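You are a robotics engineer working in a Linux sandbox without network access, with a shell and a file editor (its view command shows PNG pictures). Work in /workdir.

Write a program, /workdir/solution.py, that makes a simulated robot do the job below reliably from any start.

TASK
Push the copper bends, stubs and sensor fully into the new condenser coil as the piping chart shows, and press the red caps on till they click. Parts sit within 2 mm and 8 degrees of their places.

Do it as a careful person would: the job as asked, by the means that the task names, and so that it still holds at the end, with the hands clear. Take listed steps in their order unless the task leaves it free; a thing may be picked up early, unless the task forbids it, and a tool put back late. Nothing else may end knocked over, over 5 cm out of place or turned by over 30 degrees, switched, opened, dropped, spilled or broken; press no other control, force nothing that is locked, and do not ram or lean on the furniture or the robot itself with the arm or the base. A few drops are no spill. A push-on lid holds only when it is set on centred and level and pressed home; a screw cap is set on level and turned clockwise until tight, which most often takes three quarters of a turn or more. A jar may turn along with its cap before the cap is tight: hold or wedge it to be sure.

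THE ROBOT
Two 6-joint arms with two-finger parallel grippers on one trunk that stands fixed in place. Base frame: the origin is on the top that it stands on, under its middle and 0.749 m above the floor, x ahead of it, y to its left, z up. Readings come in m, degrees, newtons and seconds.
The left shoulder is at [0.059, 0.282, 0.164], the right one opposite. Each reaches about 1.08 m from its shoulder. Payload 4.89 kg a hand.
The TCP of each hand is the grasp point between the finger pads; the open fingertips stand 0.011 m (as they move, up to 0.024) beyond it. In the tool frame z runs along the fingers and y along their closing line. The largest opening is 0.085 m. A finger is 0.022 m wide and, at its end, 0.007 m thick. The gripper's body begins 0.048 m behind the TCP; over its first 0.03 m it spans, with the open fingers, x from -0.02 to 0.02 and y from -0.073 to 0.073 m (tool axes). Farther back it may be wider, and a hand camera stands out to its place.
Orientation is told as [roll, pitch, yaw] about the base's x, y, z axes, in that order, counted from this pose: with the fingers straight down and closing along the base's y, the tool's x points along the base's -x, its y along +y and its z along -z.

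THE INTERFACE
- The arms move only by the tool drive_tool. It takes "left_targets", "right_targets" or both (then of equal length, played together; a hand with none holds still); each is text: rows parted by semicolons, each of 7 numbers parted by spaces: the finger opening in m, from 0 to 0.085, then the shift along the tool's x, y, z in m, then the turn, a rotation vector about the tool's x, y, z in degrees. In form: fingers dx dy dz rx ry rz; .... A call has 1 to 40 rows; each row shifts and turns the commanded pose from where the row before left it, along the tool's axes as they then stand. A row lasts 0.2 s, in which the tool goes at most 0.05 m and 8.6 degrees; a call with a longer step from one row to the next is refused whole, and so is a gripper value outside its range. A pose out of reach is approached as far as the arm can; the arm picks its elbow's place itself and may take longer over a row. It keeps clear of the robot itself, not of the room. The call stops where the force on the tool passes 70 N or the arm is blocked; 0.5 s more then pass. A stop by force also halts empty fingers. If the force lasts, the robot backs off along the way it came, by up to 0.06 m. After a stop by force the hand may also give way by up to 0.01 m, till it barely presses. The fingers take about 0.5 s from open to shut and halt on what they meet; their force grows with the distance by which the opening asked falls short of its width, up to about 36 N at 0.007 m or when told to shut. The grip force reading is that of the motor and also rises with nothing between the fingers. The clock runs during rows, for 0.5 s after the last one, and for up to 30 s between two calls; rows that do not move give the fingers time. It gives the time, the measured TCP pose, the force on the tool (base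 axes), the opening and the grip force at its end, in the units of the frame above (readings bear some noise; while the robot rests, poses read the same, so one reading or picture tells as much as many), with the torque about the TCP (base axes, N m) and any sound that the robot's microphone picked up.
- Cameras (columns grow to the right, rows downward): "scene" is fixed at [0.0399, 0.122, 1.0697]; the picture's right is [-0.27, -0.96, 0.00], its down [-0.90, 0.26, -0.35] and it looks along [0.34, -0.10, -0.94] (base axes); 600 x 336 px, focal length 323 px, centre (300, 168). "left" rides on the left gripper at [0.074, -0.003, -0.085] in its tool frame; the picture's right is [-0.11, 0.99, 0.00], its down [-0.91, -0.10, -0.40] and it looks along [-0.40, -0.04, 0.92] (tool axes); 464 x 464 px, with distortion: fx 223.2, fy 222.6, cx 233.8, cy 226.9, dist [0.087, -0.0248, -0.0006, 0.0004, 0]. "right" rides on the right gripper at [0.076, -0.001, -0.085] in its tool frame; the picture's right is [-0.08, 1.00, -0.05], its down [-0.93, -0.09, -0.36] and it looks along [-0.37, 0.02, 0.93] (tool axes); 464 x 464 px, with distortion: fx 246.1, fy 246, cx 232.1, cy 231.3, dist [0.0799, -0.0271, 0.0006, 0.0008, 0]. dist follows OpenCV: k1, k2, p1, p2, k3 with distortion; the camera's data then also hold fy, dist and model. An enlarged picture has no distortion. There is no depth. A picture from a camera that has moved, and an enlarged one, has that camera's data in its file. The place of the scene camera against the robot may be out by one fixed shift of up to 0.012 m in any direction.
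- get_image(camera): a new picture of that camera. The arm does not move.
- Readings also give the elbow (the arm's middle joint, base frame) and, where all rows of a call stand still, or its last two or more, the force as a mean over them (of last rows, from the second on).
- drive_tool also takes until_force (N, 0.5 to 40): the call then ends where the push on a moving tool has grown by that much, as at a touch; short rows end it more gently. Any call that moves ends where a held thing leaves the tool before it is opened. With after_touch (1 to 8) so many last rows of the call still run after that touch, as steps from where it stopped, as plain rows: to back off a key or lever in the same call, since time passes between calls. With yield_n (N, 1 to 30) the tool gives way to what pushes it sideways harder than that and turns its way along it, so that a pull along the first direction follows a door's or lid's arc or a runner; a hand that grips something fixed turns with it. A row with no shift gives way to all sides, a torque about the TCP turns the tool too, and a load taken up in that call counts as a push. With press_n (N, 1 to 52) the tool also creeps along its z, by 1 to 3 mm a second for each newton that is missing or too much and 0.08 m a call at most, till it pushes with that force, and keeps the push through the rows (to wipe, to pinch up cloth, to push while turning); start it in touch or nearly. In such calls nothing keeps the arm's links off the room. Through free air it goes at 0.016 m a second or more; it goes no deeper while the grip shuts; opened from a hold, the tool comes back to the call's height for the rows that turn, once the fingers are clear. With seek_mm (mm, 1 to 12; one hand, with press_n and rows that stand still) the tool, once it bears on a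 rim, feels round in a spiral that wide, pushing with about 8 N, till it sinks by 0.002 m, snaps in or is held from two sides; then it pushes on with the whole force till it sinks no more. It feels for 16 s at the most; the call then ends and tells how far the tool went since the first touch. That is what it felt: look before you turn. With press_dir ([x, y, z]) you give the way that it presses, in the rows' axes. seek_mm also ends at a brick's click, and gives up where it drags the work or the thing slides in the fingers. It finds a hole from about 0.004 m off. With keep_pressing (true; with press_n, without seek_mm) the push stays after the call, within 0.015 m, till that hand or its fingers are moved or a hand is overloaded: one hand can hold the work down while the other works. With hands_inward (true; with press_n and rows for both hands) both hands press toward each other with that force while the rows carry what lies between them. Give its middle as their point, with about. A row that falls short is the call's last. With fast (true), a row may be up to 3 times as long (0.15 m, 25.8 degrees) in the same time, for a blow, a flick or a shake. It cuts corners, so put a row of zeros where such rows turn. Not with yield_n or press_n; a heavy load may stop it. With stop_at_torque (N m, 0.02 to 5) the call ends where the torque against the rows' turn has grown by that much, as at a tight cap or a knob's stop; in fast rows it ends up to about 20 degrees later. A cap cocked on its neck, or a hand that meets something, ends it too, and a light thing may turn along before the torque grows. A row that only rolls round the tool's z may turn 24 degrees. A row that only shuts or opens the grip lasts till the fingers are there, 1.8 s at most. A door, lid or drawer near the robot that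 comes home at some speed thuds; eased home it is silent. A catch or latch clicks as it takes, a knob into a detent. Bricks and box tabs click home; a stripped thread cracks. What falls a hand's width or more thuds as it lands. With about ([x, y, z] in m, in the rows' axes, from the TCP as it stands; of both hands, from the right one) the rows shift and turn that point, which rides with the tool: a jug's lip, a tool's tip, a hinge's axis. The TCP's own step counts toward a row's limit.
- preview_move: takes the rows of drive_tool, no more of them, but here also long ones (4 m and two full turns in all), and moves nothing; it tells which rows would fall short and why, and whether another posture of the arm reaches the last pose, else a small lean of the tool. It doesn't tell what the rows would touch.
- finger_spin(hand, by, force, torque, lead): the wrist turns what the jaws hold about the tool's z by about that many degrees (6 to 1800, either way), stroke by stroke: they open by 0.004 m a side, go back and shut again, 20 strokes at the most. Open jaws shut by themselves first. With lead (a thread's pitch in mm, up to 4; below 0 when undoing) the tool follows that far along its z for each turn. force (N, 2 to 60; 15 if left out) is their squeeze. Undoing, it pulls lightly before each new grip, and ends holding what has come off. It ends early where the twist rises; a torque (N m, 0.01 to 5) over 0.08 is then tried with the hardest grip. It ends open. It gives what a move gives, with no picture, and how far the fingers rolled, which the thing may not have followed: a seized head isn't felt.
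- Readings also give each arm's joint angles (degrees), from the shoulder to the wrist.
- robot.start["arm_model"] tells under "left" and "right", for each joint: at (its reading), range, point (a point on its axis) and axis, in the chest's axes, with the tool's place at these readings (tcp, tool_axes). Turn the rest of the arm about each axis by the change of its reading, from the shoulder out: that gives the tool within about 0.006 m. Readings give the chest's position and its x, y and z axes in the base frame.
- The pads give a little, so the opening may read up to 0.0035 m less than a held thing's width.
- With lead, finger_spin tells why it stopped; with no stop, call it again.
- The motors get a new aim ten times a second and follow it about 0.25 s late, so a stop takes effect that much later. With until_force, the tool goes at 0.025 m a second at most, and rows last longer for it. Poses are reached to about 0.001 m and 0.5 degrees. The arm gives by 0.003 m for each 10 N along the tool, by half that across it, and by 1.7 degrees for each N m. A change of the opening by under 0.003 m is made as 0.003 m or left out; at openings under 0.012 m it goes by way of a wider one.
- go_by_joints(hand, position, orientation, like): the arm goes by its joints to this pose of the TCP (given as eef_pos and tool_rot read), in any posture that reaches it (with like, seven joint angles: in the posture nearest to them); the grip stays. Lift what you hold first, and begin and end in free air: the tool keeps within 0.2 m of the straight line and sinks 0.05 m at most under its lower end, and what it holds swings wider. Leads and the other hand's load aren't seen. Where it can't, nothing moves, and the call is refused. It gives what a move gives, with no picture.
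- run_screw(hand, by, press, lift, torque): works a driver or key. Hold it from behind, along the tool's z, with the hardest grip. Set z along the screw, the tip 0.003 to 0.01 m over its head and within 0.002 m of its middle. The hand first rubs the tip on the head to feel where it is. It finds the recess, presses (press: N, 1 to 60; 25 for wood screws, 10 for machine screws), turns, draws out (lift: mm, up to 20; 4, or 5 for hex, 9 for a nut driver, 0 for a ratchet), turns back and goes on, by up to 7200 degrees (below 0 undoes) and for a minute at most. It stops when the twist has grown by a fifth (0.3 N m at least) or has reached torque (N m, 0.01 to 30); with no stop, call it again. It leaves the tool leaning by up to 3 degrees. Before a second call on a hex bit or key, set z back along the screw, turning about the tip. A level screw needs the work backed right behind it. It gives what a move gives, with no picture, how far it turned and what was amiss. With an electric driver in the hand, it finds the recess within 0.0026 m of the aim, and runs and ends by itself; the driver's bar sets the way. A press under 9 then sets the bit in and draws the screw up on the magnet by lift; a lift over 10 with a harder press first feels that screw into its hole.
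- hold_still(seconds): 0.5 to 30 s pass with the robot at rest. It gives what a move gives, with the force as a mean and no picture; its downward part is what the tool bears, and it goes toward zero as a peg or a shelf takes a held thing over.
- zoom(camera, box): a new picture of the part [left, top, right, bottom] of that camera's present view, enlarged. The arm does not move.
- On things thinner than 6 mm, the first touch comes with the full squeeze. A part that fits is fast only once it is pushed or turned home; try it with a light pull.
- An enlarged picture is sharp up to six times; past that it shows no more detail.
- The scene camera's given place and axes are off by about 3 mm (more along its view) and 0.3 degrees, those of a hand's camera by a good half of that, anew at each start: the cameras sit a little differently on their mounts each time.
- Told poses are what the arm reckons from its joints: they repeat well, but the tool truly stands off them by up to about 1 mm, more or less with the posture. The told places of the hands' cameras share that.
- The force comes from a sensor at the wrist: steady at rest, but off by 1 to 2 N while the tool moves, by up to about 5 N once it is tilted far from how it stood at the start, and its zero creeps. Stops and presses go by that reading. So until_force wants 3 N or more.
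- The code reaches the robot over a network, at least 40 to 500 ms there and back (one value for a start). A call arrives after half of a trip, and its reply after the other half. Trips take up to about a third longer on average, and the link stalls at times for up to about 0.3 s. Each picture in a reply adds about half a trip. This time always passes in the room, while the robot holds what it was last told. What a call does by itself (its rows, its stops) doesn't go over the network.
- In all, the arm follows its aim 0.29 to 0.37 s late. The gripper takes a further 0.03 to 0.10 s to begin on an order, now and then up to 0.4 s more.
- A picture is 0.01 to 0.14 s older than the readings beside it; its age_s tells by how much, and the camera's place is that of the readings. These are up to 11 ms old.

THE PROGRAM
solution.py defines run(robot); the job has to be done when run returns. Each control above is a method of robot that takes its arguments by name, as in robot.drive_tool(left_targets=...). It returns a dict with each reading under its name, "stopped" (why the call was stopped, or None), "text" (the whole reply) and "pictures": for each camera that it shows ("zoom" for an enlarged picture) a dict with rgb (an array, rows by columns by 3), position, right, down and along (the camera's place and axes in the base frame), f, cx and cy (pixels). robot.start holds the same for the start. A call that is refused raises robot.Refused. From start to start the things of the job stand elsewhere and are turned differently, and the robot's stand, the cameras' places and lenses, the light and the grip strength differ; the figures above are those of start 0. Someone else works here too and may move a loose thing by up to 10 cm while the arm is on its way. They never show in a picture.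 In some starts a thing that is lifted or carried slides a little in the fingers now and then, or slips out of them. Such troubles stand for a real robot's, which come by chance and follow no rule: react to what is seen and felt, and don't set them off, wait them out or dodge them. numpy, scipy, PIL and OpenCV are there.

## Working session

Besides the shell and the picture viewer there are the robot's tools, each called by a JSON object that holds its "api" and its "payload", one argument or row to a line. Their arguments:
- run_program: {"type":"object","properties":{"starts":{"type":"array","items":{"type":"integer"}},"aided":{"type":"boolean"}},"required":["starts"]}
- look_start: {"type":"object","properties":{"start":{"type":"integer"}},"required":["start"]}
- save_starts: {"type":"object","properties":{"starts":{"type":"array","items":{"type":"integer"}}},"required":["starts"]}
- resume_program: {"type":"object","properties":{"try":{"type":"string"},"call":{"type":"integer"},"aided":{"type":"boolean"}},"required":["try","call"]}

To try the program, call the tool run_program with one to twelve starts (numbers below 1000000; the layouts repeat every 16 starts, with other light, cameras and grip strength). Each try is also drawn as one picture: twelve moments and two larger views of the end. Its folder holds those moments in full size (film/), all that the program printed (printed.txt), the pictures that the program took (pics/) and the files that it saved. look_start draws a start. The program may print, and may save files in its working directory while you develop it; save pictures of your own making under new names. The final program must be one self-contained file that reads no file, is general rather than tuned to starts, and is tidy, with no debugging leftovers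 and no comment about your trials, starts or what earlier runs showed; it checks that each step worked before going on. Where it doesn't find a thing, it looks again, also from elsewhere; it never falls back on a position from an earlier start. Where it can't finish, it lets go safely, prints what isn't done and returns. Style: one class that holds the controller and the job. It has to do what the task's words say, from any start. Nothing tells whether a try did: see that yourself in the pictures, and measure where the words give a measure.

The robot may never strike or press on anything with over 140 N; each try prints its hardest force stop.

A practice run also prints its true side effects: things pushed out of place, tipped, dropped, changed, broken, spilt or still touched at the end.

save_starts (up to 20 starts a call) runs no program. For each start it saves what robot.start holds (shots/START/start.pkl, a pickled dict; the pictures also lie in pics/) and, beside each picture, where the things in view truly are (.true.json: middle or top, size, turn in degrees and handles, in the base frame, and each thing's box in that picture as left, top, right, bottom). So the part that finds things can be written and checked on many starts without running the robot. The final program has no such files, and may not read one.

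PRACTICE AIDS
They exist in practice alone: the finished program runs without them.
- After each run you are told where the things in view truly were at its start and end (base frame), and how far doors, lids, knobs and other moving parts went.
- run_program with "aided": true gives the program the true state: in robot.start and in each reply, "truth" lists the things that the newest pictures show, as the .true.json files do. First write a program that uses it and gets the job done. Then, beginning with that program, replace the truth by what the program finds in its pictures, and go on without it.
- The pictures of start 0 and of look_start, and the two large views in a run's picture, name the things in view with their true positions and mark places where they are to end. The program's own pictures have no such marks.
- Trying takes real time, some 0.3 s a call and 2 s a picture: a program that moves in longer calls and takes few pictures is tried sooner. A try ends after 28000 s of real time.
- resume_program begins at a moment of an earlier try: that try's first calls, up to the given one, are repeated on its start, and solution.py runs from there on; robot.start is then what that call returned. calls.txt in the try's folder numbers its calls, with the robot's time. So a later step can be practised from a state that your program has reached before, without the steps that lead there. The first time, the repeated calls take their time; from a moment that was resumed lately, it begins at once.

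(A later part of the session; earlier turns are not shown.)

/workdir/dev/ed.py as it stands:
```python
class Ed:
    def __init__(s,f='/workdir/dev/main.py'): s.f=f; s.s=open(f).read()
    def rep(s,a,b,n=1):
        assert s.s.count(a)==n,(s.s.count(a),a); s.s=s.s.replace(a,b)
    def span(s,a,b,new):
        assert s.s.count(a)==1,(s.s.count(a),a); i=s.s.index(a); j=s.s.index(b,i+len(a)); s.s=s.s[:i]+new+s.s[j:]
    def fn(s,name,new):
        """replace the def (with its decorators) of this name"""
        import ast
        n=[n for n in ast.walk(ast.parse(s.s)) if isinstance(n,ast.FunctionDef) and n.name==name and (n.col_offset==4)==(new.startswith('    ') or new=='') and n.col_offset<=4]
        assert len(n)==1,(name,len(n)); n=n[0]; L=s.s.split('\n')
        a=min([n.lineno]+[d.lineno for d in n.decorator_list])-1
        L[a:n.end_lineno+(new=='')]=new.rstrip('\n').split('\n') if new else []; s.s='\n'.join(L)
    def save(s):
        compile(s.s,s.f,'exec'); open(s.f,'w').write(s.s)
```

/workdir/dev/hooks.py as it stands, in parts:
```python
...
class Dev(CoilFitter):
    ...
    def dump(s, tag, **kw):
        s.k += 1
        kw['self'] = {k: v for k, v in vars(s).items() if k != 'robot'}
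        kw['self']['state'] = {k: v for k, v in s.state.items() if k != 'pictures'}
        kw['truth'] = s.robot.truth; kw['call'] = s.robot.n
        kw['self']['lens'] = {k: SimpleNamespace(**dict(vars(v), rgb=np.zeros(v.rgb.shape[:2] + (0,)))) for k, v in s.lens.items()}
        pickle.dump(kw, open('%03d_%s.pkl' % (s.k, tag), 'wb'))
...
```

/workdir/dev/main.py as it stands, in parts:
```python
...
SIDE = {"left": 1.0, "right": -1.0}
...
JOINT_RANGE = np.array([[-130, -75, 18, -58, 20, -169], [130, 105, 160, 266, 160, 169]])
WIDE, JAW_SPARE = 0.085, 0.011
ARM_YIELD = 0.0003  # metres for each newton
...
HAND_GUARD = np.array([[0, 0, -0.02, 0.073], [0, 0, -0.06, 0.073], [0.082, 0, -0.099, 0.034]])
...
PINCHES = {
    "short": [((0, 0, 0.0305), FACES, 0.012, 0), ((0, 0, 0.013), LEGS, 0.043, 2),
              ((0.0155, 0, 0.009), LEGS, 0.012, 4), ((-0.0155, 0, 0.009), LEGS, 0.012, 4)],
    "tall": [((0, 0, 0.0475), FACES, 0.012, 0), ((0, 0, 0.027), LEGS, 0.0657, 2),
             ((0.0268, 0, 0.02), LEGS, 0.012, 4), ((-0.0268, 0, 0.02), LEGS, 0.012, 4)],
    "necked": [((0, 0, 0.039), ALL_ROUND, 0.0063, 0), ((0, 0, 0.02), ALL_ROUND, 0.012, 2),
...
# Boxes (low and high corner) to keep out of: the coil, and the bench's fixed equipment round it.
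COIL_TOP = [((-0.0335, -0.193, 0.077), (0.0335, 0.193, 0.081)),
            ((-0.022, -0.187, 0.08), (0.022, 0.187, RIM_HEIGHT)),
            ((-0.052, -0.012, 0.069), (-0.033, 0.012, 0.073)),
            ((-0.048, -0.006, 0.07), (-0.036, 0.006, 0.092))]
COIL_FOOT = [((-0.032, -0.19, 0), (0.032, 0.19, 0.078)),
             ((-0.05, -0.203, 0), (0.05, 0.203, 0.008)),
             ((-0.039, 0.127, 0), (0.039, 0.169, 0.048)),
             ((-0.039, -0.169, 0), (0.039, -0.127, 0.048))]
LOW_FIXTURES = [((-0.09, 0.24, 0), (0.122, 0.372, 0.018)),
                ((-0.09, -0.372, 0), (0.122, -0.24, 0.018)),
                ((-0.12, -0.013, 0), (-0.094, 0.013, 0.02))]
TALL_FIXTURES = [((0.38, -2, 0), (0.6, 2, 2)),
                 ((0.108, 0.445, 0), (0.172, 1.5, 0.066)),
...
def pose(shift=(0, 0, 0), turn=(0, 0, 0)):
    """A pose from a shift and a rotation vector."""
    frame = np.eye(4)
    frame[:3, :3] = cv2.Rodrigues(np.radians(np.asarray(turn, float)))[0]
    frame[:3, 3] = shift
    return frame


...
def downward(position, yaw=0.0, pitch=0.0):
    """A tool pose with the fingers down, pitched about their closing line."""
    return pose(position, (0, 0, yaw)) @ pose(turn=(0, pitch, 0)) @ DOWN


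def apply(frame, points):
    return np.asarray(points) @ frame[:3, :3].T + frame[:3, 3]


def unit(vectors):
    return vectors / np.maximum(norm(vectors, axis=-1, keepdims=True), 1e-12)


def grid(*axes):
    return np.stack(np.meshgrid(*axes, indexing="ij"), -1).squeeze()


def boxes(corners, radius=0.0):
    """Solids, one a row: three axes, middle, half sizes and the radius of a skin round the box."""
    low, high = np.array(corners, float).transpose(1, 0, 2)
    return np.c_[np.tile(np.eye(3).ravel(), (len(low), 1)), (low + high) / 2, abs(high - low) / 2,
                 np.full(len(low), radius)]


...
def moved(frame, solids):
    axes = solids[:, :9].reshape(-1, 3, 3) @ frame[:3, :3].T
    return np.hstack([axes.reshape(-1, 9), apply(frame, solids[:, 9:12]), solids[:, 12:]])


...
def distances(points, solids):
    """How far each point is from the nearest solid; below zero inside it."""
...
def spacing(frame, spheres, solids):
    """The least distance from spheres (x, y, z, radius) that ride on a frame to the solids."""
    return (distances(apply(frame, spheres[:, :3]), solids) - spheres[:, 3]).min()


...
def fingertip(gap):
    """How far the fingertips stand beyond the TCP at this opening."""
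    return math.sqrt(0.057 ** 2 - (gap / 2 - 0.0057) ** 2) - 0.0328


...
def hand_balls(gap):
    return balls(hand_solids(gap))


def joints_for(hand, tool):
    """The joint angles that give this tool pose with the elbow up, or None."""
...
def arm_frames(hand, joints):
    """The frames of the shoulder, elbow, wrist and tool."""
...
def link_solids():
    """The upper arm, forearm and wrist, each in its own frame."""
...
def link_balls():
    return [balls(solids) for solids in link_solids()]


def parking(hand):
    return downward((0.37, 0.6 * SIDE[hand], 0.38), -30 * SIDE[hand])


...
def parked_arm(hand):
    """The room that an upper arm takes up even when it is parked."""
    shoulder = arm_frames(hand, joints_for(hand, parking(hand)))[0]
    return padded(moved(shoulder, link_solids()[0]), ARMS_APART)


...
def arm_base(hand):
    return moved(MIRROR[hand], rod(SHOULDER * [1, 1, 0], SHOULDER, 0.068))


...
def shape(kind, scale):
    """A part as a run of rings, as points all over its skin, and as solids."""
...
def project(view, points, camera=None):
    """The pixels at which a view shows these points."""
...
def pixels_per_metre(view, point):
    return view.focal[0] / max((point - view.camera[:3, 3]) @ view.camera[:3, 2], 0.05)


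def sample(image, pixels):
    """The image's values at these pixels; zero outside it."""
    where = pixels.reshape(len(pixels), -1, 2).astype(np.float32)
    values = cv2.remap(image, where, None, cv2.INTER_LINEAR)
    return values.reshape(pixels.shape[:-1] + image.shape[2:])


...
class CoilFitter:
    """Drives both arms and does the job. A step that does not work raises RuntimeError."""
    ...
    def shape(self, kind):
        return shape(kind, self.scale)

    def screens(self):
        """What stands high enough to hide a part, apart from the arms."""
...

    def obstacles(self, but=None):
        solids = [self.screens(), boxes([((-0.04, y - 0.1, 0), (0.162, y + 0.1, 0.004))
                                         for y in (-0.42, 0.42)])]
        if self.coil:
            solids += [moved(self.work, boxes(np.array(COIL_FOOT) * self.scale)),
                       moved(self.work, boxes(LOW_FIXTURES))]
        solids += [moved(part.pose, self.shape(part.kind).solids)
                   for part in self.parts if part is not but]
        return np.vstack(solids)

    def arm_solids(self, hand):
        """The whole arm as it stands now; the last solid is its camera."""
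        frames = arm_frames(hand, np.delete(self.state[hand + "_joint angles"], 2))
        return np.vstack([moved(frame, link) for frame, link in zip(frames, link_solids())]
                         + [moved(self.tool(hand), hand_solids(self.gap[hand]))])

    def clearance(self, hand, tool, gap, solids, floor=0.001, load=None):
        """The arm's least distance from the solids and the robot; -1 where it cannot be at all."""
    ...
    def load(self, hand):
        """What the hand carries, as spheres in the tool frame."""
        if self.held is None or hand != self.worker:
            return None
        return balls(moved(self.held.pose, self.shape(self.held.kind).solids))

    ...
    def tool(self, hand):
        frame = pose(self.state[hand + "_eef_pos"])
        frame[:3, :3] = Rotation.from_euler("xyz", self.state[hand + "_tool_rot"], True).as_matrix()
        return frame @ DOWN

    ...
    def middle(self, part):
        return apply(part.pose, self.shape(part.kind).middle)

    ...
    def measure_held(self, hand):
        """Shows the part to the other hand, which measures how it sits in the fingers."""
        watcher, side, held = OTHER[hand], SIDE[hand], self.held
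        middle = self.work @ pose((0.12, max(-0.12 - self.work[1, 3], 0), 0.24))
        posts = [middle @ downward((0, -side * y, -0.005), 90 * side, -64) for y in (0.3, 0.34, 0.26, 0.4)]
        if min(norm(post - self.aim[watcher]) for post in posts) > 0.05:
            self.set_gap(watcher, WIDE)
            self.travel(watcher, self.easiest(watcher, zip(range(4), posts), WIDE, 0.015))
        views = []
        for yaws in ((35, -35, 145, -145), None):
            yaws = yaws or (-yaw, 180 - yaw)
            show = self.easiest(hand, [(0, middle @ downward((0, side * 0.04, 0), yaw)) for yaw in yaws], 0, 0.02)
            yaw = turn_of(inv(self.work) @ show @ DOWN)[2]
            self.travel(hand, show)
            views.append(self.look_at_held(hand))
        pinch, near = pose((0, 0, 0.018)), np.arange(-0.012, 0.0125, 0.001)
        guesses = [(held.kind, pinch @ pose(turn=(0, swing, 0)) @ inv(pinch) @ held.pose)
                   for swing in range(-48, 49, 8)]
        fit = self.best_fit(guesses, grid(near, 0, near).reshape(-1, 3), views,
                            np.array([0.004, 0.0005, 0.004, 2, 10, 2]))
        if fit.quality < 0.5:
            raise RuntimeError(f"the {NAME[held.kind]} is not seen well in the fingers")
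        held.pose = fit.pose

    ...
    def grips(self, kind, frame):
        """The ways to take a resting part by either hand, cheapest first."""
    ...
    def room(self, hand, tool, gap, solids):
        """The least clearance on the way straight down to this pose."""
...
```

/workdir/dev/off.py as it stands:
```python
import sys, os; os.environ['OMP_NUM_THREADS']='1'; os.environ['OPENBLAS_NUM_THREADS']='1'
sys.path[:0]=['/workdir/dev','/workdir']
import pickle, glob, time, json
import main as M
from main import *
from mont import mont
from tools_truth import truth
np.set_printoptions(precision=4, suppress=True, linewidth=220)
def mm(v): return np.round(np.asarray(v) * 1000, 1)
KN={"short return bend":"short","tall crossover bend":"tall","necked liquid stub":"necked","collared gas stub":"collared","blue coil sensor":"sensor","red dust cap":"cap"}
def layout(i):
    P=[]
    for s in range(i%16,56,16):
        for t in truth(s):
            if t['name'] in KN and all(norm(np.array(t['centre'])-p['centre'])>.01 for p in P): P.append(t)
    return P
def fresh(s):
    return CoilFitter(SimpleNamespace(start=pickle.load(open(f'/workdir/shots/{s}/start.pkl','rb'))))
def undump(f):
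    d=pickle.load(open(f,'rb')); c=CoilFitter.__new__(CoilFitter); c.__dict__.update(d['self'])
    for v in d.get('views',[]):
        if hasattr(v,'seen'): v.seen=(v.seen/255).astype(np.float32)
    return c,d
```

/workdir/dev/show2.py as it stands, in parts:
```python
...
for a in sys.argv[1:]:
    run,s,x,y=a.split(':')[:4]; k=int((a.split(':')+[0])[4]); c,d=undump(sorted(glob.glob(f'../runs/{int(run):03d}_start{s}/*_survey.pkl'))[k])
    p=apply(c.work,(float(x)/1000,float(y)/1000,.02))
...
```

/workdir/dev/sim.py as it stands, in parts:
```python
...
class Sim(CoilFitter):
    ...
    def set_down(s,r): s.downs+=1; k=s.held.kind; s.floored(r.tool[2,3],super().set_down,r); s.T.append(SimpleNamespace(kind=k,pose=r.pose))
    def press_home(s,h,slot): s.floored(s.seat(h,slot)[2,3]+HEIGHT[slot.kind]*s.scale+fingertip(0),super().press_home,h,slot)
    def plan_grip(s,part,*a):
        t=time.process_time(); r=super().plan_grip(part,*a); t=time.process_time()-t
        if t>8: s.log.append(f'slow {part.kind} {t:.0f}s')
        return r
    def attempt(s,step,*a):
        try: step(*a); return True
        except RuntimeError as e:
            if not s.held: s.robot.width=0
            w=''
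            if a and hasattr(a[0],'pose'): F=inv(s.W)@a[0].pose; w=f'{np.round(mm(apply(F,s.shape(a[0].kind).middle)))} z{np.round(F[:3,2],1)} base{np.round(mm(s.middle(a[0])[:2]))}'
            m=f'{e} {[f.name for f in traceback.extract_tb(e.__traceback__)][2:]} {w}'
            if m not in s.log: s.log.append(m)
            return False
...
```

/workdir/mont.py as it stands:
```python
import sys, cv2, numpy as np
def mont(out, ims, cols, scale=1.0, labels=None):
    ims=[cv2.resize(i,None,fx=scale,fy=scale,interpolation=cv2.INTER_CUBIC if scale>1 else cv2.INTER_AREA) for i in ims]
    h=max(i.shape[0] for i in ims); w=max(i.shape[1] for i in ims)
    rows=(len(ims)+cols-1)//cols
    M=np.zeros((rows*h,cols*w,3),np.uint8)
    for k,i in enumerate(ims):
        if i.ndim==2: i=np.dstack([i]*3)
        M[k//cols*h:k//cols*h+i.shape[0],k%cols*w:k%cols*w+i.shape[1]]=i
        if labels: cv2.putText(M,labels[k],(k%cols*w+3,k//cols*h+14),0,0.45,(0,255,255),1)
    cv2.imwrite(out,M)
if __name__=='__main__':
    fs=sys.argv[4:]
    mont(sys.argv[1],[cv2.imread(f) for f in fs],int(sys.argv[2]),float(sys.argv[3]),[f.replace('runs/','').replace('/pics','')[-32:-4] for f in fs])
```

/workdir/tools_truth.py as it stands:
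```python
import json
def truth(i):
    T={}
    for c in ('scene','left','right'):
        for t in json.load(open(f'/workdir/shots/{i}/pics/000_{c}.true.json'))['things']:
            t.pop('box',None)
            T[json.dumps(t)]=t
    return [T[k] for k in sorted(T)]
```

```bash
cd /workdir/dev && python - <<'EOF'
from ed import Ed
e=Ed('sim.py')
e.rep("    def press_home(s,h,slot): s.floored","    def press_home(s,h,slot): s.clicks+=slot.kind=='cap'; s.floored")
e.rep("        if t>8: s.log","        if r is None and not a: s.why(part)\n        if t>8: s.log")
e.rep("    def attempt(s","""    def why(s,part):
        so=s.obstacles(but=part); G=s.grips(part.kind,part.pose); R=np.array([s.room(g.hand,g.tool,g.gap,so) for g in G])
        m=f'  grips {len(G)} with room {(R>=.001).sum()} best {mm(R.max()) if len(R) else None} near '+str([(p.kind,np.round(mm((s.middle(p)-s.middle(part))[:2])).tolist()) for p in s.parts if 0<norm(s.middle(p)-s.middle(part))<.07])
        if m not in s.log: s.log.append(m)
        pickle.dump(({k:v for k,v in vars(s).items() if k!='robot'},part),open(f'/tmp/why{s.seed}_{part.kind}.pkl','wb'))
    def attempt(s""")
e.save()
EOF
timeout 550 python sim.py 5 12 2>&1 | cut -c1-200 | head -50; sed -n 98,101p ../runs/012_start5/log.txt; python show.py 12:5:22 12:5:104 2>&1 | tail -1; grep -n "fit.*cap" ../runs/012_start5/log.txt | head -8
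```

```text
6: home 17 y -0.04 t 763 cpu 11 drops 0 downs 0
5: home 14 y -0.10 t 899 cpu 31 drops 0 downs 0
       grips 288 with room 0 best -0.3 near []
     the short bend cannot be gripped where it is [] [-86. -51.   6.] z[-0.9 -0.4  0. ] base[ 222. -145.]
       grips 288 with room 0 best -1.0 near []
       grips 1560 with room 0 best 0.8 near []
     the cap cannot be gripped where it is [] [ -42. -218.    8.] z[0. 0. 1.] base[ 259. -314.]
7: home 17 y -0.09 t 843 cpu 22 drops 0 downs 2
8: home 17 y -0.06 t 771 cpu 11 drops 0 downs 0
9: home 17 y -0.15 t 772 cpu 10 drops 0 downs 0
10: home 17 y -0.15 t 825 cpu 15 drops 0 downs 3
11: home 2 y -0.28 t 2429 cpu 39 drops 0 downs 82
     the left hand has no room there ['measure_held', 'easiest'] [186. 322.  18.] z[0. 0. 1.] base[525.  20.]
     the left hand has no room there ['measure_held', 'easiest'] [  14. -447.   18.] z[0. 0. 1.] base[ 280. -729.]
     the left hand has no room there ['measure_held', 'easiest'] [ 220. -400.   18.] z[0. 0. 1.] base[ 489. -702.]
     the left hand has no room there ['measure_held', 'easiest'] [  32. -222.   18.] z[0. 0. 1.] base[ 320. -507.]
     the left hand has no room there ['measure_held', 'easiest'] [ 120. -180.   18.] z[0. 0. 1.] base[ 411. -473.]
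  press short right from [-0.3  0.1 -0.3] to [-0.5 -0.1 -0.6] [-3.9, 2.5, 49.1] 
HANDLE short [ 221.4 -146.7    5.9] call 254 t 472.9 cpu 17
  fit 22 2 q 0.95 short at [ 221.3 -145.4    5.6] tilt 91.3 ERR [-0.7 -0.4 -0.4] truetilt 90 dyaw 0.2
SETBACK the short bend cannot be gripped where it is call 258 t 478.6 ['handle', 'handle']
328:  fit 94 2 q 0.46 cap at [285.6 367.1  11.1] tilt 90.2
329:  fit 95 3 q 0.43 cap at [284.6 367.5  10.4] tilt 90.0
332:  fit 97 2 q 0.58 cap at [252.2 -31.9  16.2] tilt 89.6 ERR [0.2 1.1 7.2] truetilt 0
333:  fit 98 3 q 0.47 cap at [251.9 -33.6  17.7] tilt 89.6 ERR [-0.1 -0.6  8.7] truetilt 0
336:  fit 100 2 q 0.47 cap at [ 258.7 -313.7   16. ] tilt 87.6 ERR [-0.3  0.3  7. ] truetilt 0
337:  fit 101 3 q 0.40 cap at [ 259.2 -315.8   17.2] tilt 88.8 ERR [ 0.2 -1.8  8.2] truetilt 0
348:  fit 104 2 q 0.45 cap at [285.2 368.   11.5] tilt 89.6
349:  fit 105 3 q 0.46 cap at [285.1 367.7  11.2] tilt 90.0
```

View /workdir/pics/a.png

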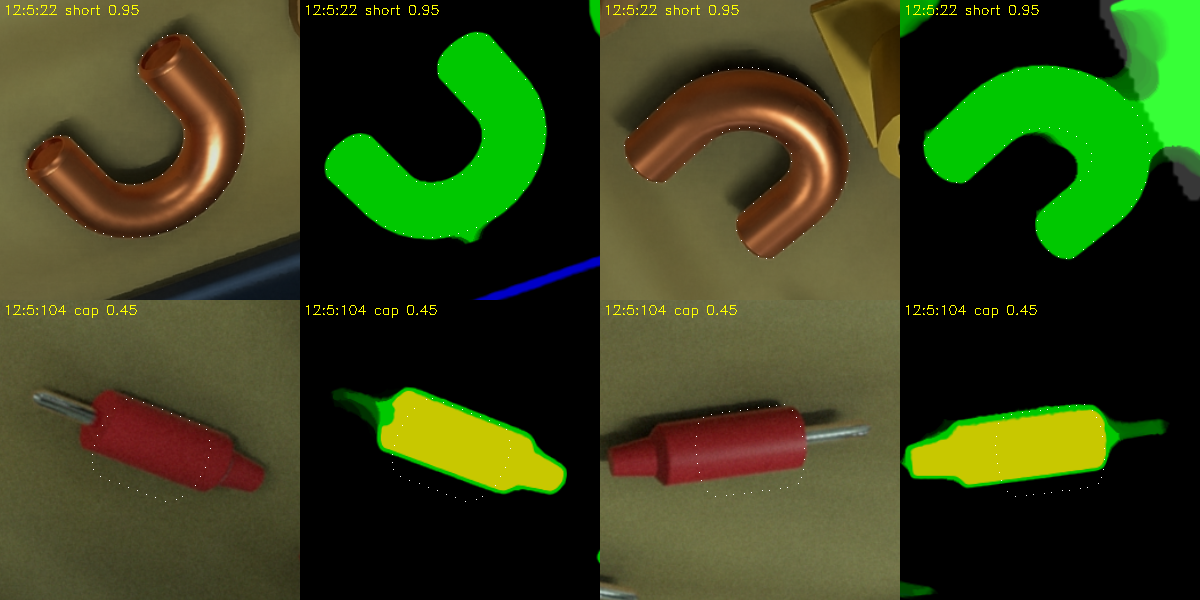

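```bash
cd /workdir/dev && cat > why.py <<'EOF'
from off import *
st,part=pickle.load(open(f'/tmp/why{sys.argv[1]}.pkl','rb')); c=CoilFitter.__new__(CoilFitter); c.__dict__.update(st)
so=c.obstacles(but=part); G=c.grips(part.kind,part.pose); R=np.array([c.room(g.hand,g.tool,g.gap,so) for g in G]); seen=set(); n=0
for i in np.argsort(-R):
    g=G[i]; key=(g.hand,round(g.width,3),tuple(np.round(g.tool[:3,0],1)))
    if key in seen: continue
    seen.add(key); n+=1
    if n>int(sys.argv[2]): break
    q=joints_for(g.hand,g.tool); sh,el,wr,_=arm_frames(g.hand,q); hb=hand_balls(g.gap); P=apply(g.tool,hb[:,:3]); d=distances(P,so)-hb[:,3]; k=d.argmin()
    j=np.argmin([distances(P[k:k+1],s[None])[0] for s in so]); up=np.vstack([arm_base(g.hand), moved(sh, link_solids()[0])])
    print(g.hand,'w',mm(g.width),'room',mm(R[i]),'q',np.round(q),'z',np.round(g.tool[:3,2],1),'hand',mm(d[k]),'ball',np.round(mm(hb[k])),'solid',np.round(mm(apply(inv(c.work),so[j,9:12]))),'guard',mm(spacing(g.tool,HAND_GUARD,up)),'wr',mm(spacing(wr,link_balls()[2],np.vstack([so,up]))))
EOF
python why.py 5_short 8; python why.py 5_cap 8
```

```text
left w 43.2 room -1.0 q [ 78.  37. 102. 130. 134. 102.] z [ 0.7  0.3 -0.7] hand -1.0 ball [-2. 40. 14.  0.] solid [-107.    0.   10.] guard 414.4 wr 28.4
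left w 43.2 room -1.0 q [ 78.  37. 102. 130. 134. -78.] z [ 0.7  0.3 -0.7] hand -1.0 ball [  2. -40.  14.   0.] solid [-107.    0.   10.] guard 385.9 wr 28.4
right w 43.2 room -1.0 q [ 38.  -3. 157. 169.  94.  16.] z [ 0.2  0.1 -1. ] hand -1.0 ball [ 2. 40.  7.  0.] solid [-107.    0.   10.] guard 113.1 wr 16.1
right w 43.2 room -1.1 q [ 35.  -5. 150. 145.  90.  14.] z [-0.  0. -1.] hand -1.1 ball [-8. 40.  7.  0.] solid [-107.    0.   10.] guard 112.0 wr 61.3
left w 43.2 room -1.1 q [ 61.  27. 108. 135.  90.  82.] z [-0.  0. -1.] hand -1.1 ball [-8. 40.  7.  0.] solid [-107.    0.   10.] guard 412.7 wr 82.5
right w 12.1 room -1.7 q [ 41.  -2. 155. 168.  95.  19.] z [ 0.2  0.1 -1. ] hand -1.7 ball [ 8. 25. 11.  0.] solid [-107.    0.   10.] guard 128.0 wr 30.0
left w 12.1 room -1.7 q [ 66.  27. 109. 137. 105.  87.] z [ 0.2  0.1 -1. ] hand -1.7 ball [ 8. 25. 11.  0.] solid [-107.    0.   10.] guard 409.6 wr 77.2
left w 12.1 room -1.7 q [ 78.  35. 105. 131. 134. 102.] z [ 0.7  0.3 -0.7] hand -1.7 ball [ 8. 25. 17.  0.] solid [-107.    0.   10.] guard 410.2 wr 14.1
right w 18.1 room 0.8 q [ -38.  -27.  158.  106.   73. -149.] z [-0.1  0.5 -0.9] hand 3.8 ball [-11. -22.  24.   0.] solid [-0.  0. 39.] guard 6.9 wr 21.9
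right w 18.1 room 0.7 q [-36.  -5. 149. 101.  74.  16.] z [-0.4  0.6 -0.7] hand 0.7 ball [ -8. -28.  10.   0.] solid [  16. -306.    9.] guard 24.4 wr 75.1
right w 18.1 room -0.0 q [-30. -19. 154. 108.  77.  24.] z [-0.3  0.4 -0.9] hand 1.7 ball [11. 22. 24.  0.] solid [-0.  0. 39.] guard 10.3 wr 44.8
right w 18.1 room -0.0 q [ -30.  -19.  154.  108.   77. -156.] z [-0.3  0.4 -0.9] hand 1.7 ball [-11. -22.  24.   0.] solid [-0.  0. 39.] guard 29.9 wr 44.8
right w 18.1 room -0.6 q [-50.   4. 150.  97.  70.  12.] z [-0.3  0.8 -0.5] hand -0.6 ball [-47.  -8. -92.  16.] solid [  16. -306.    9.] guard 8.5 wr 69.0
right w 18.1 room -1.4 q [-27.   0. 144. 100.  79.  12.] z [-0.5  0.5 -0.7] hand -1.4 ball [ -8. -28.  17.   0.] solid [  16. -306.    9.] guard 51.8 wr 102.9
right w 18.1 room -1.7 q [ -36.   -5.  149.  101.   74. -164.] z [-0.4  0.6 -0.7] hand -1.7 ball [ 82.   0. -99.  27.] solid [  16. -306.    9.] guard 34.1 wr 75.1
right w 18.1 room -1.7 q [ -46.  -12.  155.  101.   71. -160.] z [-0.2  0.7 -0.7] hand -1.7 ball [ 82.   0. -99.  27.] solid [  16. -306.    9.] guard 6.4 wr 43.0
```

```bash
cd /workdir/dev && cat > show3.py <<'EOF'
"""show3.py size x,y,z ... : close views of a coil-frame point with the boxes drawn"""
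from off import *
if not os.path.exists('/tmp/cams.pkl'):
    I=[]
    for f in sorted(glob.glob('../runs/012_start[1256789]*/*_fit.pkl')+glob.glob('../runs/012_start[1256789]*/00[35]_coil.pkl')+glob.glob('../runs/010_*/*_fit.pkl')):
        c,d=undump(f)
        for i,v in enumerate(d['views']): I.append((f,i,c.work,SimpleNamespace(camera=v.camera,focal=v.focal,centre=v.centre,dist=v.dist,size=v.rgb.shape[0])))
    pickle.dump(I,open('/tmp/cams.pkl','wb'))
I=pickle.load(open('/tmp/cams.pkl','rb')); size=float(sys.argv[1])/1000; ims=[]; lab=[]; N=int(os.environ.get('N',3)); PX=400
for a in sys.argv[2:]:
    p0=np.array([float(x) for x in a.split(',')])/1000; C=[]
    for f,i,W,v in I:
        p=apply(W,p0); q=project(v,p); m=min(q.min(),v.size-q.max())/pixels_per_metre(v,p)
        if m>size*.3 and 'coil' not in f: C.append((-pixels_per_metre(v,p)*min(m/size*2,1),f,i,unit(apply(inv(W),v.camera[:3,3])-p0)))
    C.sort(key=lambda x:x[0]); K=[]
    for x in C:
        if all(x[3]@k[3]<.93 for k in K): K.append(x)
    for _,f,i,_ in (K*3)[:N]:
        c,d=undump(f); v=d['views'][i]; p=apply(c.work,p0); ctr=project(v,p); k=PX/(size*pixels_per_metre(v,p)); A=np.array([[k,0,PX/2-k*ctr[0]],[0,k,PX/2-k*ctr[1]]])
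        im=cv2.warpAffine((255*(v.rgb[...,::-1]/255)**.7).astype(np.uint8),A,(PX,PX))
        for lo,hi in list(np.array(COIL_FOOT+COIL_TOP[:1])*c.scale)+list(np.array(LOW_FIXTURES)*(c.scale if os.environ.get('SC') else 1)):
            P=grid(*zip(lo,hi)).reshape(-1,3); Q=project(v,apply(c.work,P))@A[:,:2].T+A[:,2]
            for a_,b_ in itertools.combinations(range(8),2):
                if a_^b_ in (1,2,4): cv2.line(im,tuple(int(x) for x in Q[a_]),tuple(int(x) for x in Q[b_]),(0,255,0),1)
        ims.append(im); lab.append(f[8:-8]+' s%.3f'%c.scale)
mont('../pics/a.png',ims,3,labels=lab)
EOF
python show3.py 90 -107,0,10 -40,-220,10 -40,230,10
```

```text
(no output)
```

View /workdir/pics/a.png

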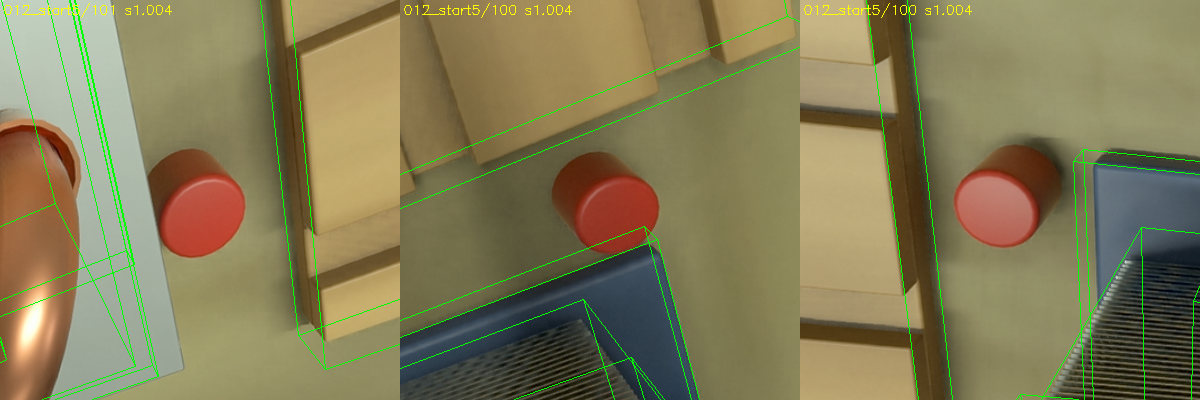

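```bash
cd /workdir/dev && cat > ortho.py <<'EOF'
"""ortho.py run:start:x0,x1,y0,y1,z ... median orthophoto from survey + calibration views (nominal mm when SC=1)"""
from off import *
ims=[];lab=[]; PX=int(os.environ.get('PX',400))
for a in sys.argv[1:]:
    run,s,b=a.split(':'); x0,x1,y0,y1,z=[float(v) for v in b.split(',')]; D=f'../runs/{int(run):03d}_start{s}/'
    c,d=undump(sorted(glob.glob(D+'*_survey.pkl'))[0]); V=d['views']
    for f in sorted(glob.glob(D+'*_survey.pkl'))[1:3]+sorted(glob.glob(D+'*_fit.pkl')): V=V+undump(f)[1]['views']
    k=PX/max(x1-x0,y1-y0); sc=c.scale if os.environ.get('SC') else 1
    P=apply(c.work,grid(x1-np.arange(int((x1-x0)*k))/k,y1-np.arange(int((y1-y0)*k))/k,z)/1000*sc); mid=P.mean((0,1))
    acc=0;ws=1e-9
    for v in V:
        q=project(v,P); w=sample(v.seen,q)*(pixels_per_metre(v,mid)/1000)**2*unit(v.camera[:3,3]-P)[...,2]**6
        acc=acc+sample(v.rgb[...,::-1].astype(np.float32),q)*w[...,None]; ws=ws+w
    im=(255*(acc/ws[...,None]/255)**.7).astype(np.uint8); st=10 if k>3 else 20
    for x in np.arange(np.ceil(x0/st)*st,x1,st): r=int((x1-x)*k); im[r,::6]=255; cv2.putText(im,str(int(x)),(0,r),0,.35,(0,0,255),1)
    for y in np.arange(np.ceil(y0/st)*st+st,y1,st): r=int((y1-y)*k); im[::6,r]=255; cv2.putText(im,str(abs(int(y))),(r,im.shape[0]-3),0,.35,(0,0,255),1)
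    ims.append(im); lab.append(f'      {s} z{z} s{c.scale:.3f}')
mont('../pics/a.png',ims,int(os.environ.get('C',3)),labels=lab)
EOF
PX=500 C=4 python ortho.py 12:5:-101,131,230,385,16 12:1:-101,131,230,385,16 12:8:-101,131,-385,-230,16 12:7:-101,131,-385,-230,16; cp ../pics/a.png ../pics/b.png;  SC=1 python ortho.py 12:5:-135,-75,-30,30,3 12:1:-135,-75,-30,30,3 12:5:-135,-75,-30,30,25 12:5:-45,45,-230,-140,81  12:1:-45,45,140,230,81 12:7:-45,45,-230,-140,81
```

```text
(no output)
```

View /workdir/pics/b.png

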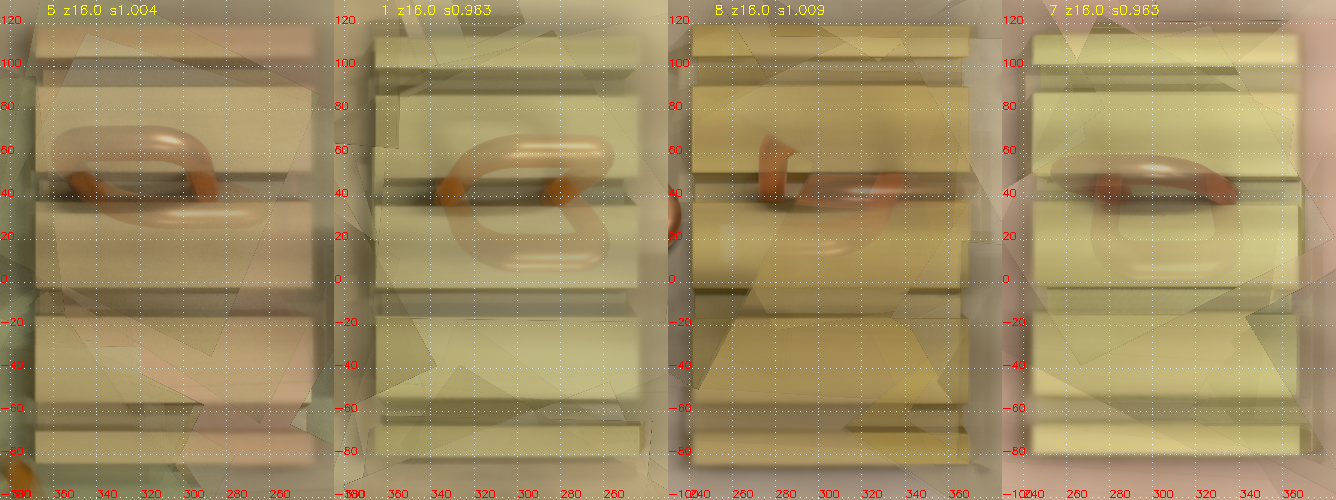

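View /workdir/pics/a.png

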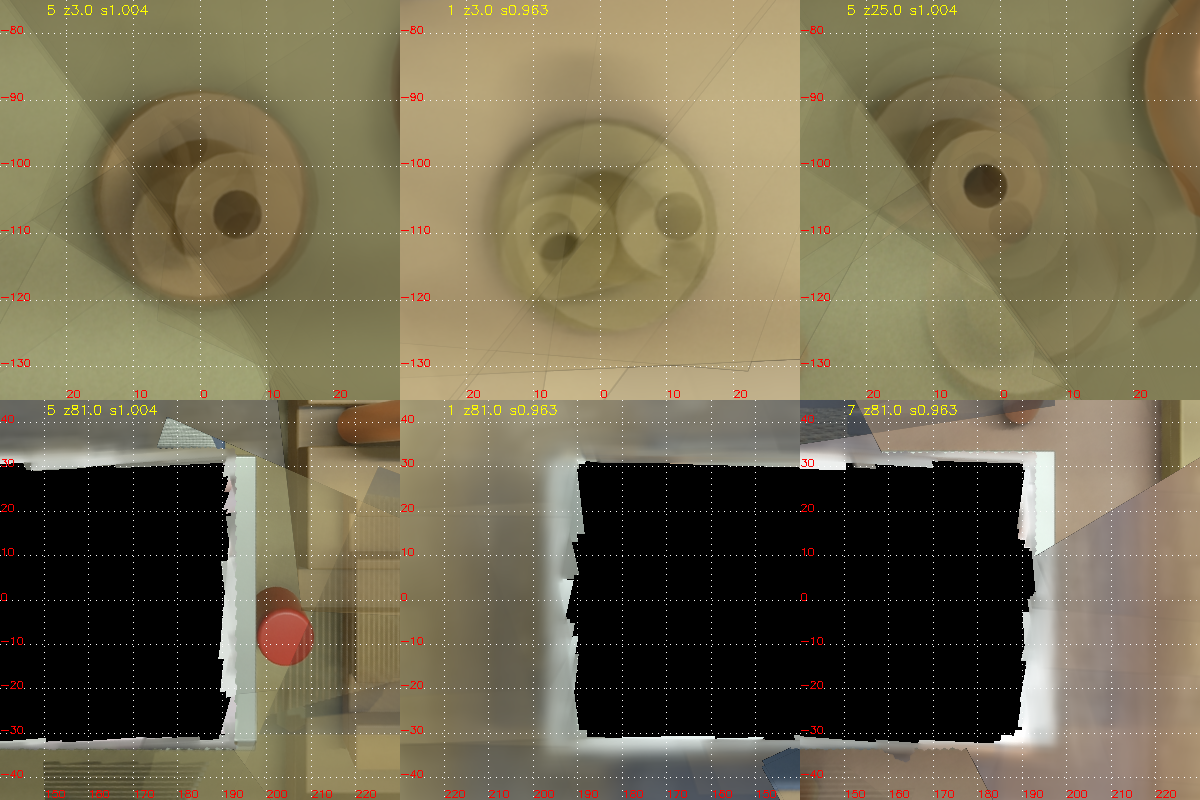

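```bash
cd /workdir/dev && python - <<'EOF'
from ed import Ed
e=Ed()
e.rep("((-0.0335, -0.193, 0.077), (0.0335, 0.193, 0.081))","((-0.0335, -0.1975, 0.077), (0.0335, 0.1975, 0.081))")
e.span("LOW_FIXTURES =","TALL_FIXTURES =",'''RACK = [((-0.101, -0.064, 0), (0.101, 0.064, 0.016))]
HOLDER = [((-0.007, -0.007, 0), (0.007, 0.007, 0.02)),
          ((-0.016, -0.01, 0), (0.016, 0.01, 0.004)),
          ((-0.01, -0.016, 0), (0.01, 0.016, 0.004))]
''')
e.span("    def obstacles(self","    def arm_solids",'''    def low_fixtures(self):
        things = (((0, 0, 0), COIL_FOOT), ((-0.105, 0, 0), HOLDER),
                  ((0.0175, 0.305, 0), RACK), ((0.0175, -0.305, 0), RACK))
        return np.vstack([moved(self.work @ pose(place), boxes(np.array(corners) * self.scale))
                          for place, corners in things]
                         + [boxes([((-0.04, y - 0.1, -0.02), (0.162, y + 0.1, 0.004)) for y in (-0.42, 0.42)])])

    def obstacles(self, but=None):
        loose = [moved(part.pose, self.shape(part.kind).solids) for part in self.parts if part is not but]
        return np.vstack([self.screens(), self.low_fixtures()] + loose)

''')
e.rep("WIDE, JAW_SPARE = 0.085, 0.011","WIDE, JAW_SPARE = 0.085, 0.008")
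e.rep("pose((0.12, max(-0.12 - self.work[1, 3], 0), 0.24))","pose((0.12, 0, 0.24))")
e.save()
EOF
sed -i 's/+list(np.array(LOW_FIXTURES).*$/:/' show3.py
timeout 570 python sim.py 3 40 2>&1 | cut -c1-200 | head -70
```

```text
3: home 17 y -0.16 t 784 cpu 13 drops 0 downs 0
4: home 17 y -0.01 t 823 cpu 21 drops 0 downs 2
6: home 17 y -0.04 t 763 cpu 12 drops 0 downs 0
5: home 16 y -0.10 t 836 cpu 44 drops 0 downs 2
       grips 1560 with room 0 best 0.9 near []
     the cap cannot be gripped where it is [] [ -42. -218.    8.] z[0. 0. 1.] base[ 259. -314.]
7: home 17 y -0.09 t 838 cpu 25 drops 0 downs 2
8: home 17 y -0.06 t 771 cpu 12 drops 0 downs 0
9: home 17 y -0.15 t 773 cpu 13 drops 0 downs 0
11: home 17 y -0.28 t 762 cpu 13 drops 0 downs 0
10: home 17 y -0.15 t 827 cpu 19 drops 0 downs 3
12: home 17 y -0.07 t 761 cpu 11 drops 0 downs 0
13: home 17 y -0.02 t 772 cpu 12 drops 0 downs 0
14: home 17 y -0.09 t 750 cpu 10 drops 0 downs 0
15: home 17 y -0.00 t 760 cpu 10 drops 0 downs 0
16: home 17 y -0.27 t 797 cpu 11 drops 0 downs 0
17: home 17 y -0.10 t 831 cpu 13 drops 0 downs 2
18: home 17 y -0.02 t 810 cpu 15 drops 0 downs 2
19: home 17 y -0.20 t 809 cpu 11 drops 0 downs 0
21: home 17 y -0.04 t 761 cpu 8 drops 0 downs 0
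20: home 17 y -0.07 t 809 cpu 13 drops 0 downs 2
22: home 16 y -0.12 t 899 cpu 16 drops 0 downs 0
       grips 362 with room 0 best -10.3 near []
     the short bend cannot be gripped where it is [] [292. 259.  18.] z[0. 0. 1.] base[572. 169.]
23: home 16 y -0.25 t 906 cpu 18 drops 0 downs 2
       grips 1344 with room 0 best 0.1 near []
     the cap cannot be gripped where it is [] [ -95. -133.    8.] z[0. 0. 1.] base[ 259. -396.]
24: home 17 y -0.08 t 773 cpu 10 drops 0 downs 0
25: home 16 y -0.22 t 923 cpu 12 drops 0 downs 0
       grips 236 with room 0 best -3.8 near []
     the short bend cannot be gripped where it is [] [ -92. -128.   18.] z[0. 0. 1.] base[ 193. -345.]
26: home 17 y -0.12 t 758 cpu 9 drops 0 downs 0
28: home 17 y -0.03 t 789 cpu 9 drops 0 downs 0
27: home 16 y -0.26 t 837 cpu 18 drops 0 downs 0
       grips 1519 with room 0 best -7.8 near []
     the cap cannot be gripped where it is [] [-73. -80.   8.] z[0. 0. 1.] base[ 276. -342.]
29: home 17 y -0.12 t 795 cpu 8 drops 0 downs 0
30: home 17 y -0.27 t 881 cpu 13 drops 0 downs 3
32: home 17 y -0.05 t 775 cpu 8 drops 0 downs 1
31: home 17 y -0.15 t 829 cpu 19 drops 0 downs 2
34: home 17 y 0.01 t 769 cpu 8 drops 0 downs 0
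33: home 17 y -0.05 t 803 cpu 14 drops 0 downs 2
35: home 16 y -0.07 t 873 cpu 17 drops 0 downs 0
       grips 356 with room 0 best -20.3 near []
     the short bend cannot be gripped where it is [] [292. 259.  18.] z[0. 0. 1.] base[632. 148.]
36: home 17 y 0.01 t 815 cpu 16 drops 0 downs 2
37: home 17 y -0.28 t 811 cpu 8 drops 0 downs 0
38: home 17 y -0.11 t 738 cpu 9 drops 0 downs 0
39: home 17 y -0.06 t 736 cpu 8 drops 0 downs 0
```

```bash
cd /workdir/dev && sed -i "s/'room',mm(R\[i\]),/'room',mm([c.clearance(g.hand,raised(g.tool,h),g.gap,so) for h in (0,.015,.035,.06)]),/" why.py; python why.py 5_cap 8; python why.py 25_short 4;  python why.py 27_cap 4; python why.py 23_cap 4
```

```text
right w 18.1 room [ 0.9 -1.   3.1 -0.9] q [ -30.  -19.  154.  108.   77. -156.] z [-0.3  0.4 -0.9] hand 0.9 ball [ -8. -47. -44.   8.] solid [-0.  0. 79.] guard 29.9 wr 44.8
right w 18.1 room [ 0.9 -1.   3.1 -0.9] q [-30. -19. 154. 108.  77.  24.] z [-0.3  0.4 -0.9] hand 0.9 ball [  8.  47. -44.   8.] solid [-0.  0. 79.] guard 10.3 wr 44.8
right w 18.1 room [  0.8  -1.9 -26.1 -49.5] q [ -38.  -27.  158.  106.   73. -149.] z [-0.1  0.5 -0.9] hand 4.2 ball [-11. -20.  24.   0.] solid [-0.  0. 39.] guard 6.9 wr 21.9
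right w 18.1 room [  0.2  -7.4 -37.2 -80.7] q [ -46.  -12.  155.  101.   71. -160.] z [-0.2  0.7 -0.7] hand 0.2 ball [ 82.   0. -99.  27.] solid [  18. -305.    8.] guard 6.4 wr 43.0
right w 18.1 room [ 0.2  3.9  3.9 -0.7] q [ -36.   -5.  149.  101.   74. -164.] z [-0.4  0.6 -0.7] hand 0.2 ball [ 82.   0. -99.  27.] solid [  18. -305.    8.] guard 34.1 wr 75.1
right w 18.1 room [-0.1  6.4  6.4  1.2] q [-39.   9. 144.  94.  74.  10.] z [-0.5  0.7 -0.5] hand -0.1 ball [-11. -20.   5.   0.] solid [  18. -305.    8.] guard 37.9 wr 87.1
right w 18.1 room [-0.6 -2.3  1.  -0.5] q [-27.   0. 144. 100.  79.  12.] z [-0.5  0.5 -0.7] hand -0.6 ball [-11.  20.  24.   0.] solid [-0.  0.  4.] guard 51.8 wr 102.9
right w 18.1 room [-0.6 -2.3  1.  -0.5] q [ -27.    0.  144.  100.   79. -168.] z [-0.5  0.5 -0.7] hand -0.6 ball [ 11. -20.  24.   0.] solid [-0.  0.  4.] guard 55.2 wr 102.9
right w 41.9 room [-3.8  8.  12.7 22.1] q [ 39.  -3. 158. 131. 129. 126.] z [ 0.1 -0.7 -0.7] hand -1.8 ball [ 11. -32.  15.   0.] solid [-218. -213.    4.] guard 19.6 wr 13.2
right w 41.9 room [-3.8  3.9  3.9  3.9] q [ 39.  -3. 158. 131. 129. -54.] z [ 0.1 -0.7 -0.7] hand -1.8 ball [-11.  32.  15.   0.] solid [-218. -213.    4.] guard 19.6 wr 13.2
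right w 41.9 room [-7.6 -7.6 -7.6 -7.6] q [ 47.  11. 151. 116. 135. -35.] z [ 0.2 -0.8 -0.5] hand -1.8 ball [-11.  32.  15.   0.] solid [-218. -213.    4.] guard 23.1 wr 60.5
right w 11.7 room [-13.7  -4.8   7.5  -4.3] q [-13. -34. 159. 111.  96. 156.] z [-0.3 -0.1 -1. ] hand -13.7 ball [  66.    0. -107.   27.] solid [  0. -76. 127.] guard 15.8 wr 15.8
right w 17.3 room [-7.8 -6.1 -6.1 -6.1] q [ 42.  17. 157. 155. 148. -68.] z [ 0.4 -0.7 -0.5] hand -7.8 ball [  8. -60. -70.   8.] solid [-41.   0.  68.] guard 84.8 wr 16.4
right w 17.3 room [-9.  -4.6  3.3 13.5] q [ 18.  -8. 158. 149. 120.  93.] z [ 0.1 -0.5 -0.9] hand -9.0 ball [  8.  51. -52.   8.] solid [ 0.  0. 38.] guard 89.9 wr 9.5
right w 17.3 room [-9.  -4.6  3.3 13.5] q [ 18.  -8. 158. 149. 120. -87.] z [ 0.1 -0.5 -0.9] hand -9.0 ball [ -8. -51. -52.   8.] solid [ 0.  0. 38.] guard 89.9 wr 9.5
right w 17.3 room [-9.3 -7.5 -1.8  4.9] q [ 30.   3. 154. 143. 133. 111.] z [ 0.2 -0.7 -0.7] hand -9.3 ball [  8.  56. -61.   8.] solid [ 0.  0. 38.] guard 91.5 wr 36.7
right w 17.8 room [ 0.1  3.   5.1 16.9] q [-35. -22. 156. 119.  90.  -0.] z [-0.2  0.1 -1. ] hand 0.1 ball [ -8.  56. -62.   8.] solid [ 0. -0. 78.] guard 3.0 wr 27.9
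right w 17.8 room [-2.7  2.1  4.5 21.2] q [-31. -23. 156. 118.  93. -10.] z [-0.2  0.1 -1. ] hand -2.7 ball [-47.   8. -92.  16.] solid [ -10. -163.  109.] guard 5.9 wr 30.7
right w 17.8 room [-2.9  0.1  8.3 25.8] q [-17. -21. 158. 128. 103. -57.] z [-0.2 -0.2 -1. ] hand -2.9 ball [ -47.   -8. -104.   16.] solid [ -13. -100.  106.] guard 54.1 wr 18.0
right w 17.8 room [ -4.4  -7.5 -13.2 -62.2] q [-65.   8. 147.  95.  77.   7.] z [-0.2  0.9 -0.5] hand -4.4 ball [  8.  56. -62.   8.] solid [ 0. -0. 39.] guard 21.6 wr 83.1
```

```bash
cd /workdir/dev && cat > t8.py <<'EOF'
from off import *
rng=np.random.default_rng(0)
for name in ('5_cap','27_cap','23_cap','25_short'):
    st,part=pickle.load(open(f'/tmp/why{name}.pkl','rb')); c=CoilFitter.__new__(CoilFitter); c.__dict__.update(st); so=c.obstacles(but=part)
    pt,_,w,_=PINCHES[part.kind][0]; gap=round(w+.008,3)
    for h,park in (('right',None),('left',(0.37,0.6,0.38)),('left',(0.3,0.85,0.38)),('left',(0.1,0.95,0.38)),('left',(-0.1,0.95,0.38))):
        if park:
            M.parking=lambda hand:downward((park[0],park[1]*SIDE[hand],park[2]),0); M.parked_arm.cache_clear()
        o=[]
        for roll in (0,15,25):
            best=[(-1,0),(-1,0)]
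            for turn in (range(0,360,10) if part.kind=='cap' else (0,180)):
              for pitch in range(-60,61,10):
                for r in {roll,-roll}:
                  for a,dp in ((0,.007),(.006,.006),(-.006,.006)):
                    T=part.pose@pose(pt,(0,0,turn))@downward((0,0,0),0,pitch)@pose(turn=(r,0,0))@pose((a,0,dp-fingertip(w)))
                    r0=c.clearance(h,T,gap,so)
                    if r0>min(b[0] for b in best):
                        back=unit(np.array([0,0,1])-T[2,1]*T[:3,1])
                        for k,v in enumerate((back,-T[:3,2])):
                            best[k]=max(best[k],(min([r0]+[c.clearance(h,pose(v*s)@T,gap,so) for s in (.012,.025)]),pitch))
            o.append([(float(mm(b[0])),b[1]) for b in best])
        print(name,h,park,np.round(joints_for('right',M.parking('right'))[:2]),o)
EOF
python t8.py
```

```text
5_cap right None [-52. -21.] [[(2.2, 40), (2.2, 40)], [(-4.4, 60), (-4.4, 60)], [(-1000.0, 0), (-1000.0, 0)]]
5_cap left (0.37, 0.6, 0.38) [-52. -21.] [[(-18.5, -40), (-18.5, -40)], [(-25.3, 60), (-31.0, 60)], [(-1000.0, 0), (-1000.0, 0)]]
5_cap left (0.3, 0.85, 0.38) [-77.  -2.] [[(-15.6, -50), (-11.1, -50)], [(-13.3, 60), (-12.7, 60)], [(-1000.0, 0), (-1000.0, 0)]]
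5_cap left (0.1, 0.95, 0.38) [-100.    3.] [[(-2.8, 60), (-2.8, 60)], [(-2.5, 60), (-2.5, 60)], [(-1000.0, 0), (-1000.0, 0)]]
5_cap left (-0.1, 0.95, 0.38) [-121.    6.] [[(3.1, 10), (3.1, 10)], [(-2.5, 60), (-2.5, 60)], [(-1000.0, 0), (-1000.0, 0)]]Traceback (most recent call last):
  File "/workdir/dev/t8.py", line 17, in <module>
    r0=c.clearance(h,T,gap,so)
  File "/workdir/dev/main.py", line 477, in clearance
    solids = np.vstack([solids, parked_arm(OTHER[hand])])
                                ~~~~~~~~~~^^^^^^^^^^^^^
  File "/workdir/dev/main.py", line 284, in parked_arm
    shoulder = arm_frames(hand, joints_for(hand, parking(hand)))[0]
                                                 ~~~~~~~^^^^^^
  File "/workdir/dev/t8.py", line 8, in <lambda>
    M.parking=lambda hand:downward((park[0],park[1]*SIDE[hand],park[2]),0); M.parked_arm.cache_clear()
                                    ~~~~^^^
TypeError: 'NoneType' object is not subscriptable
```

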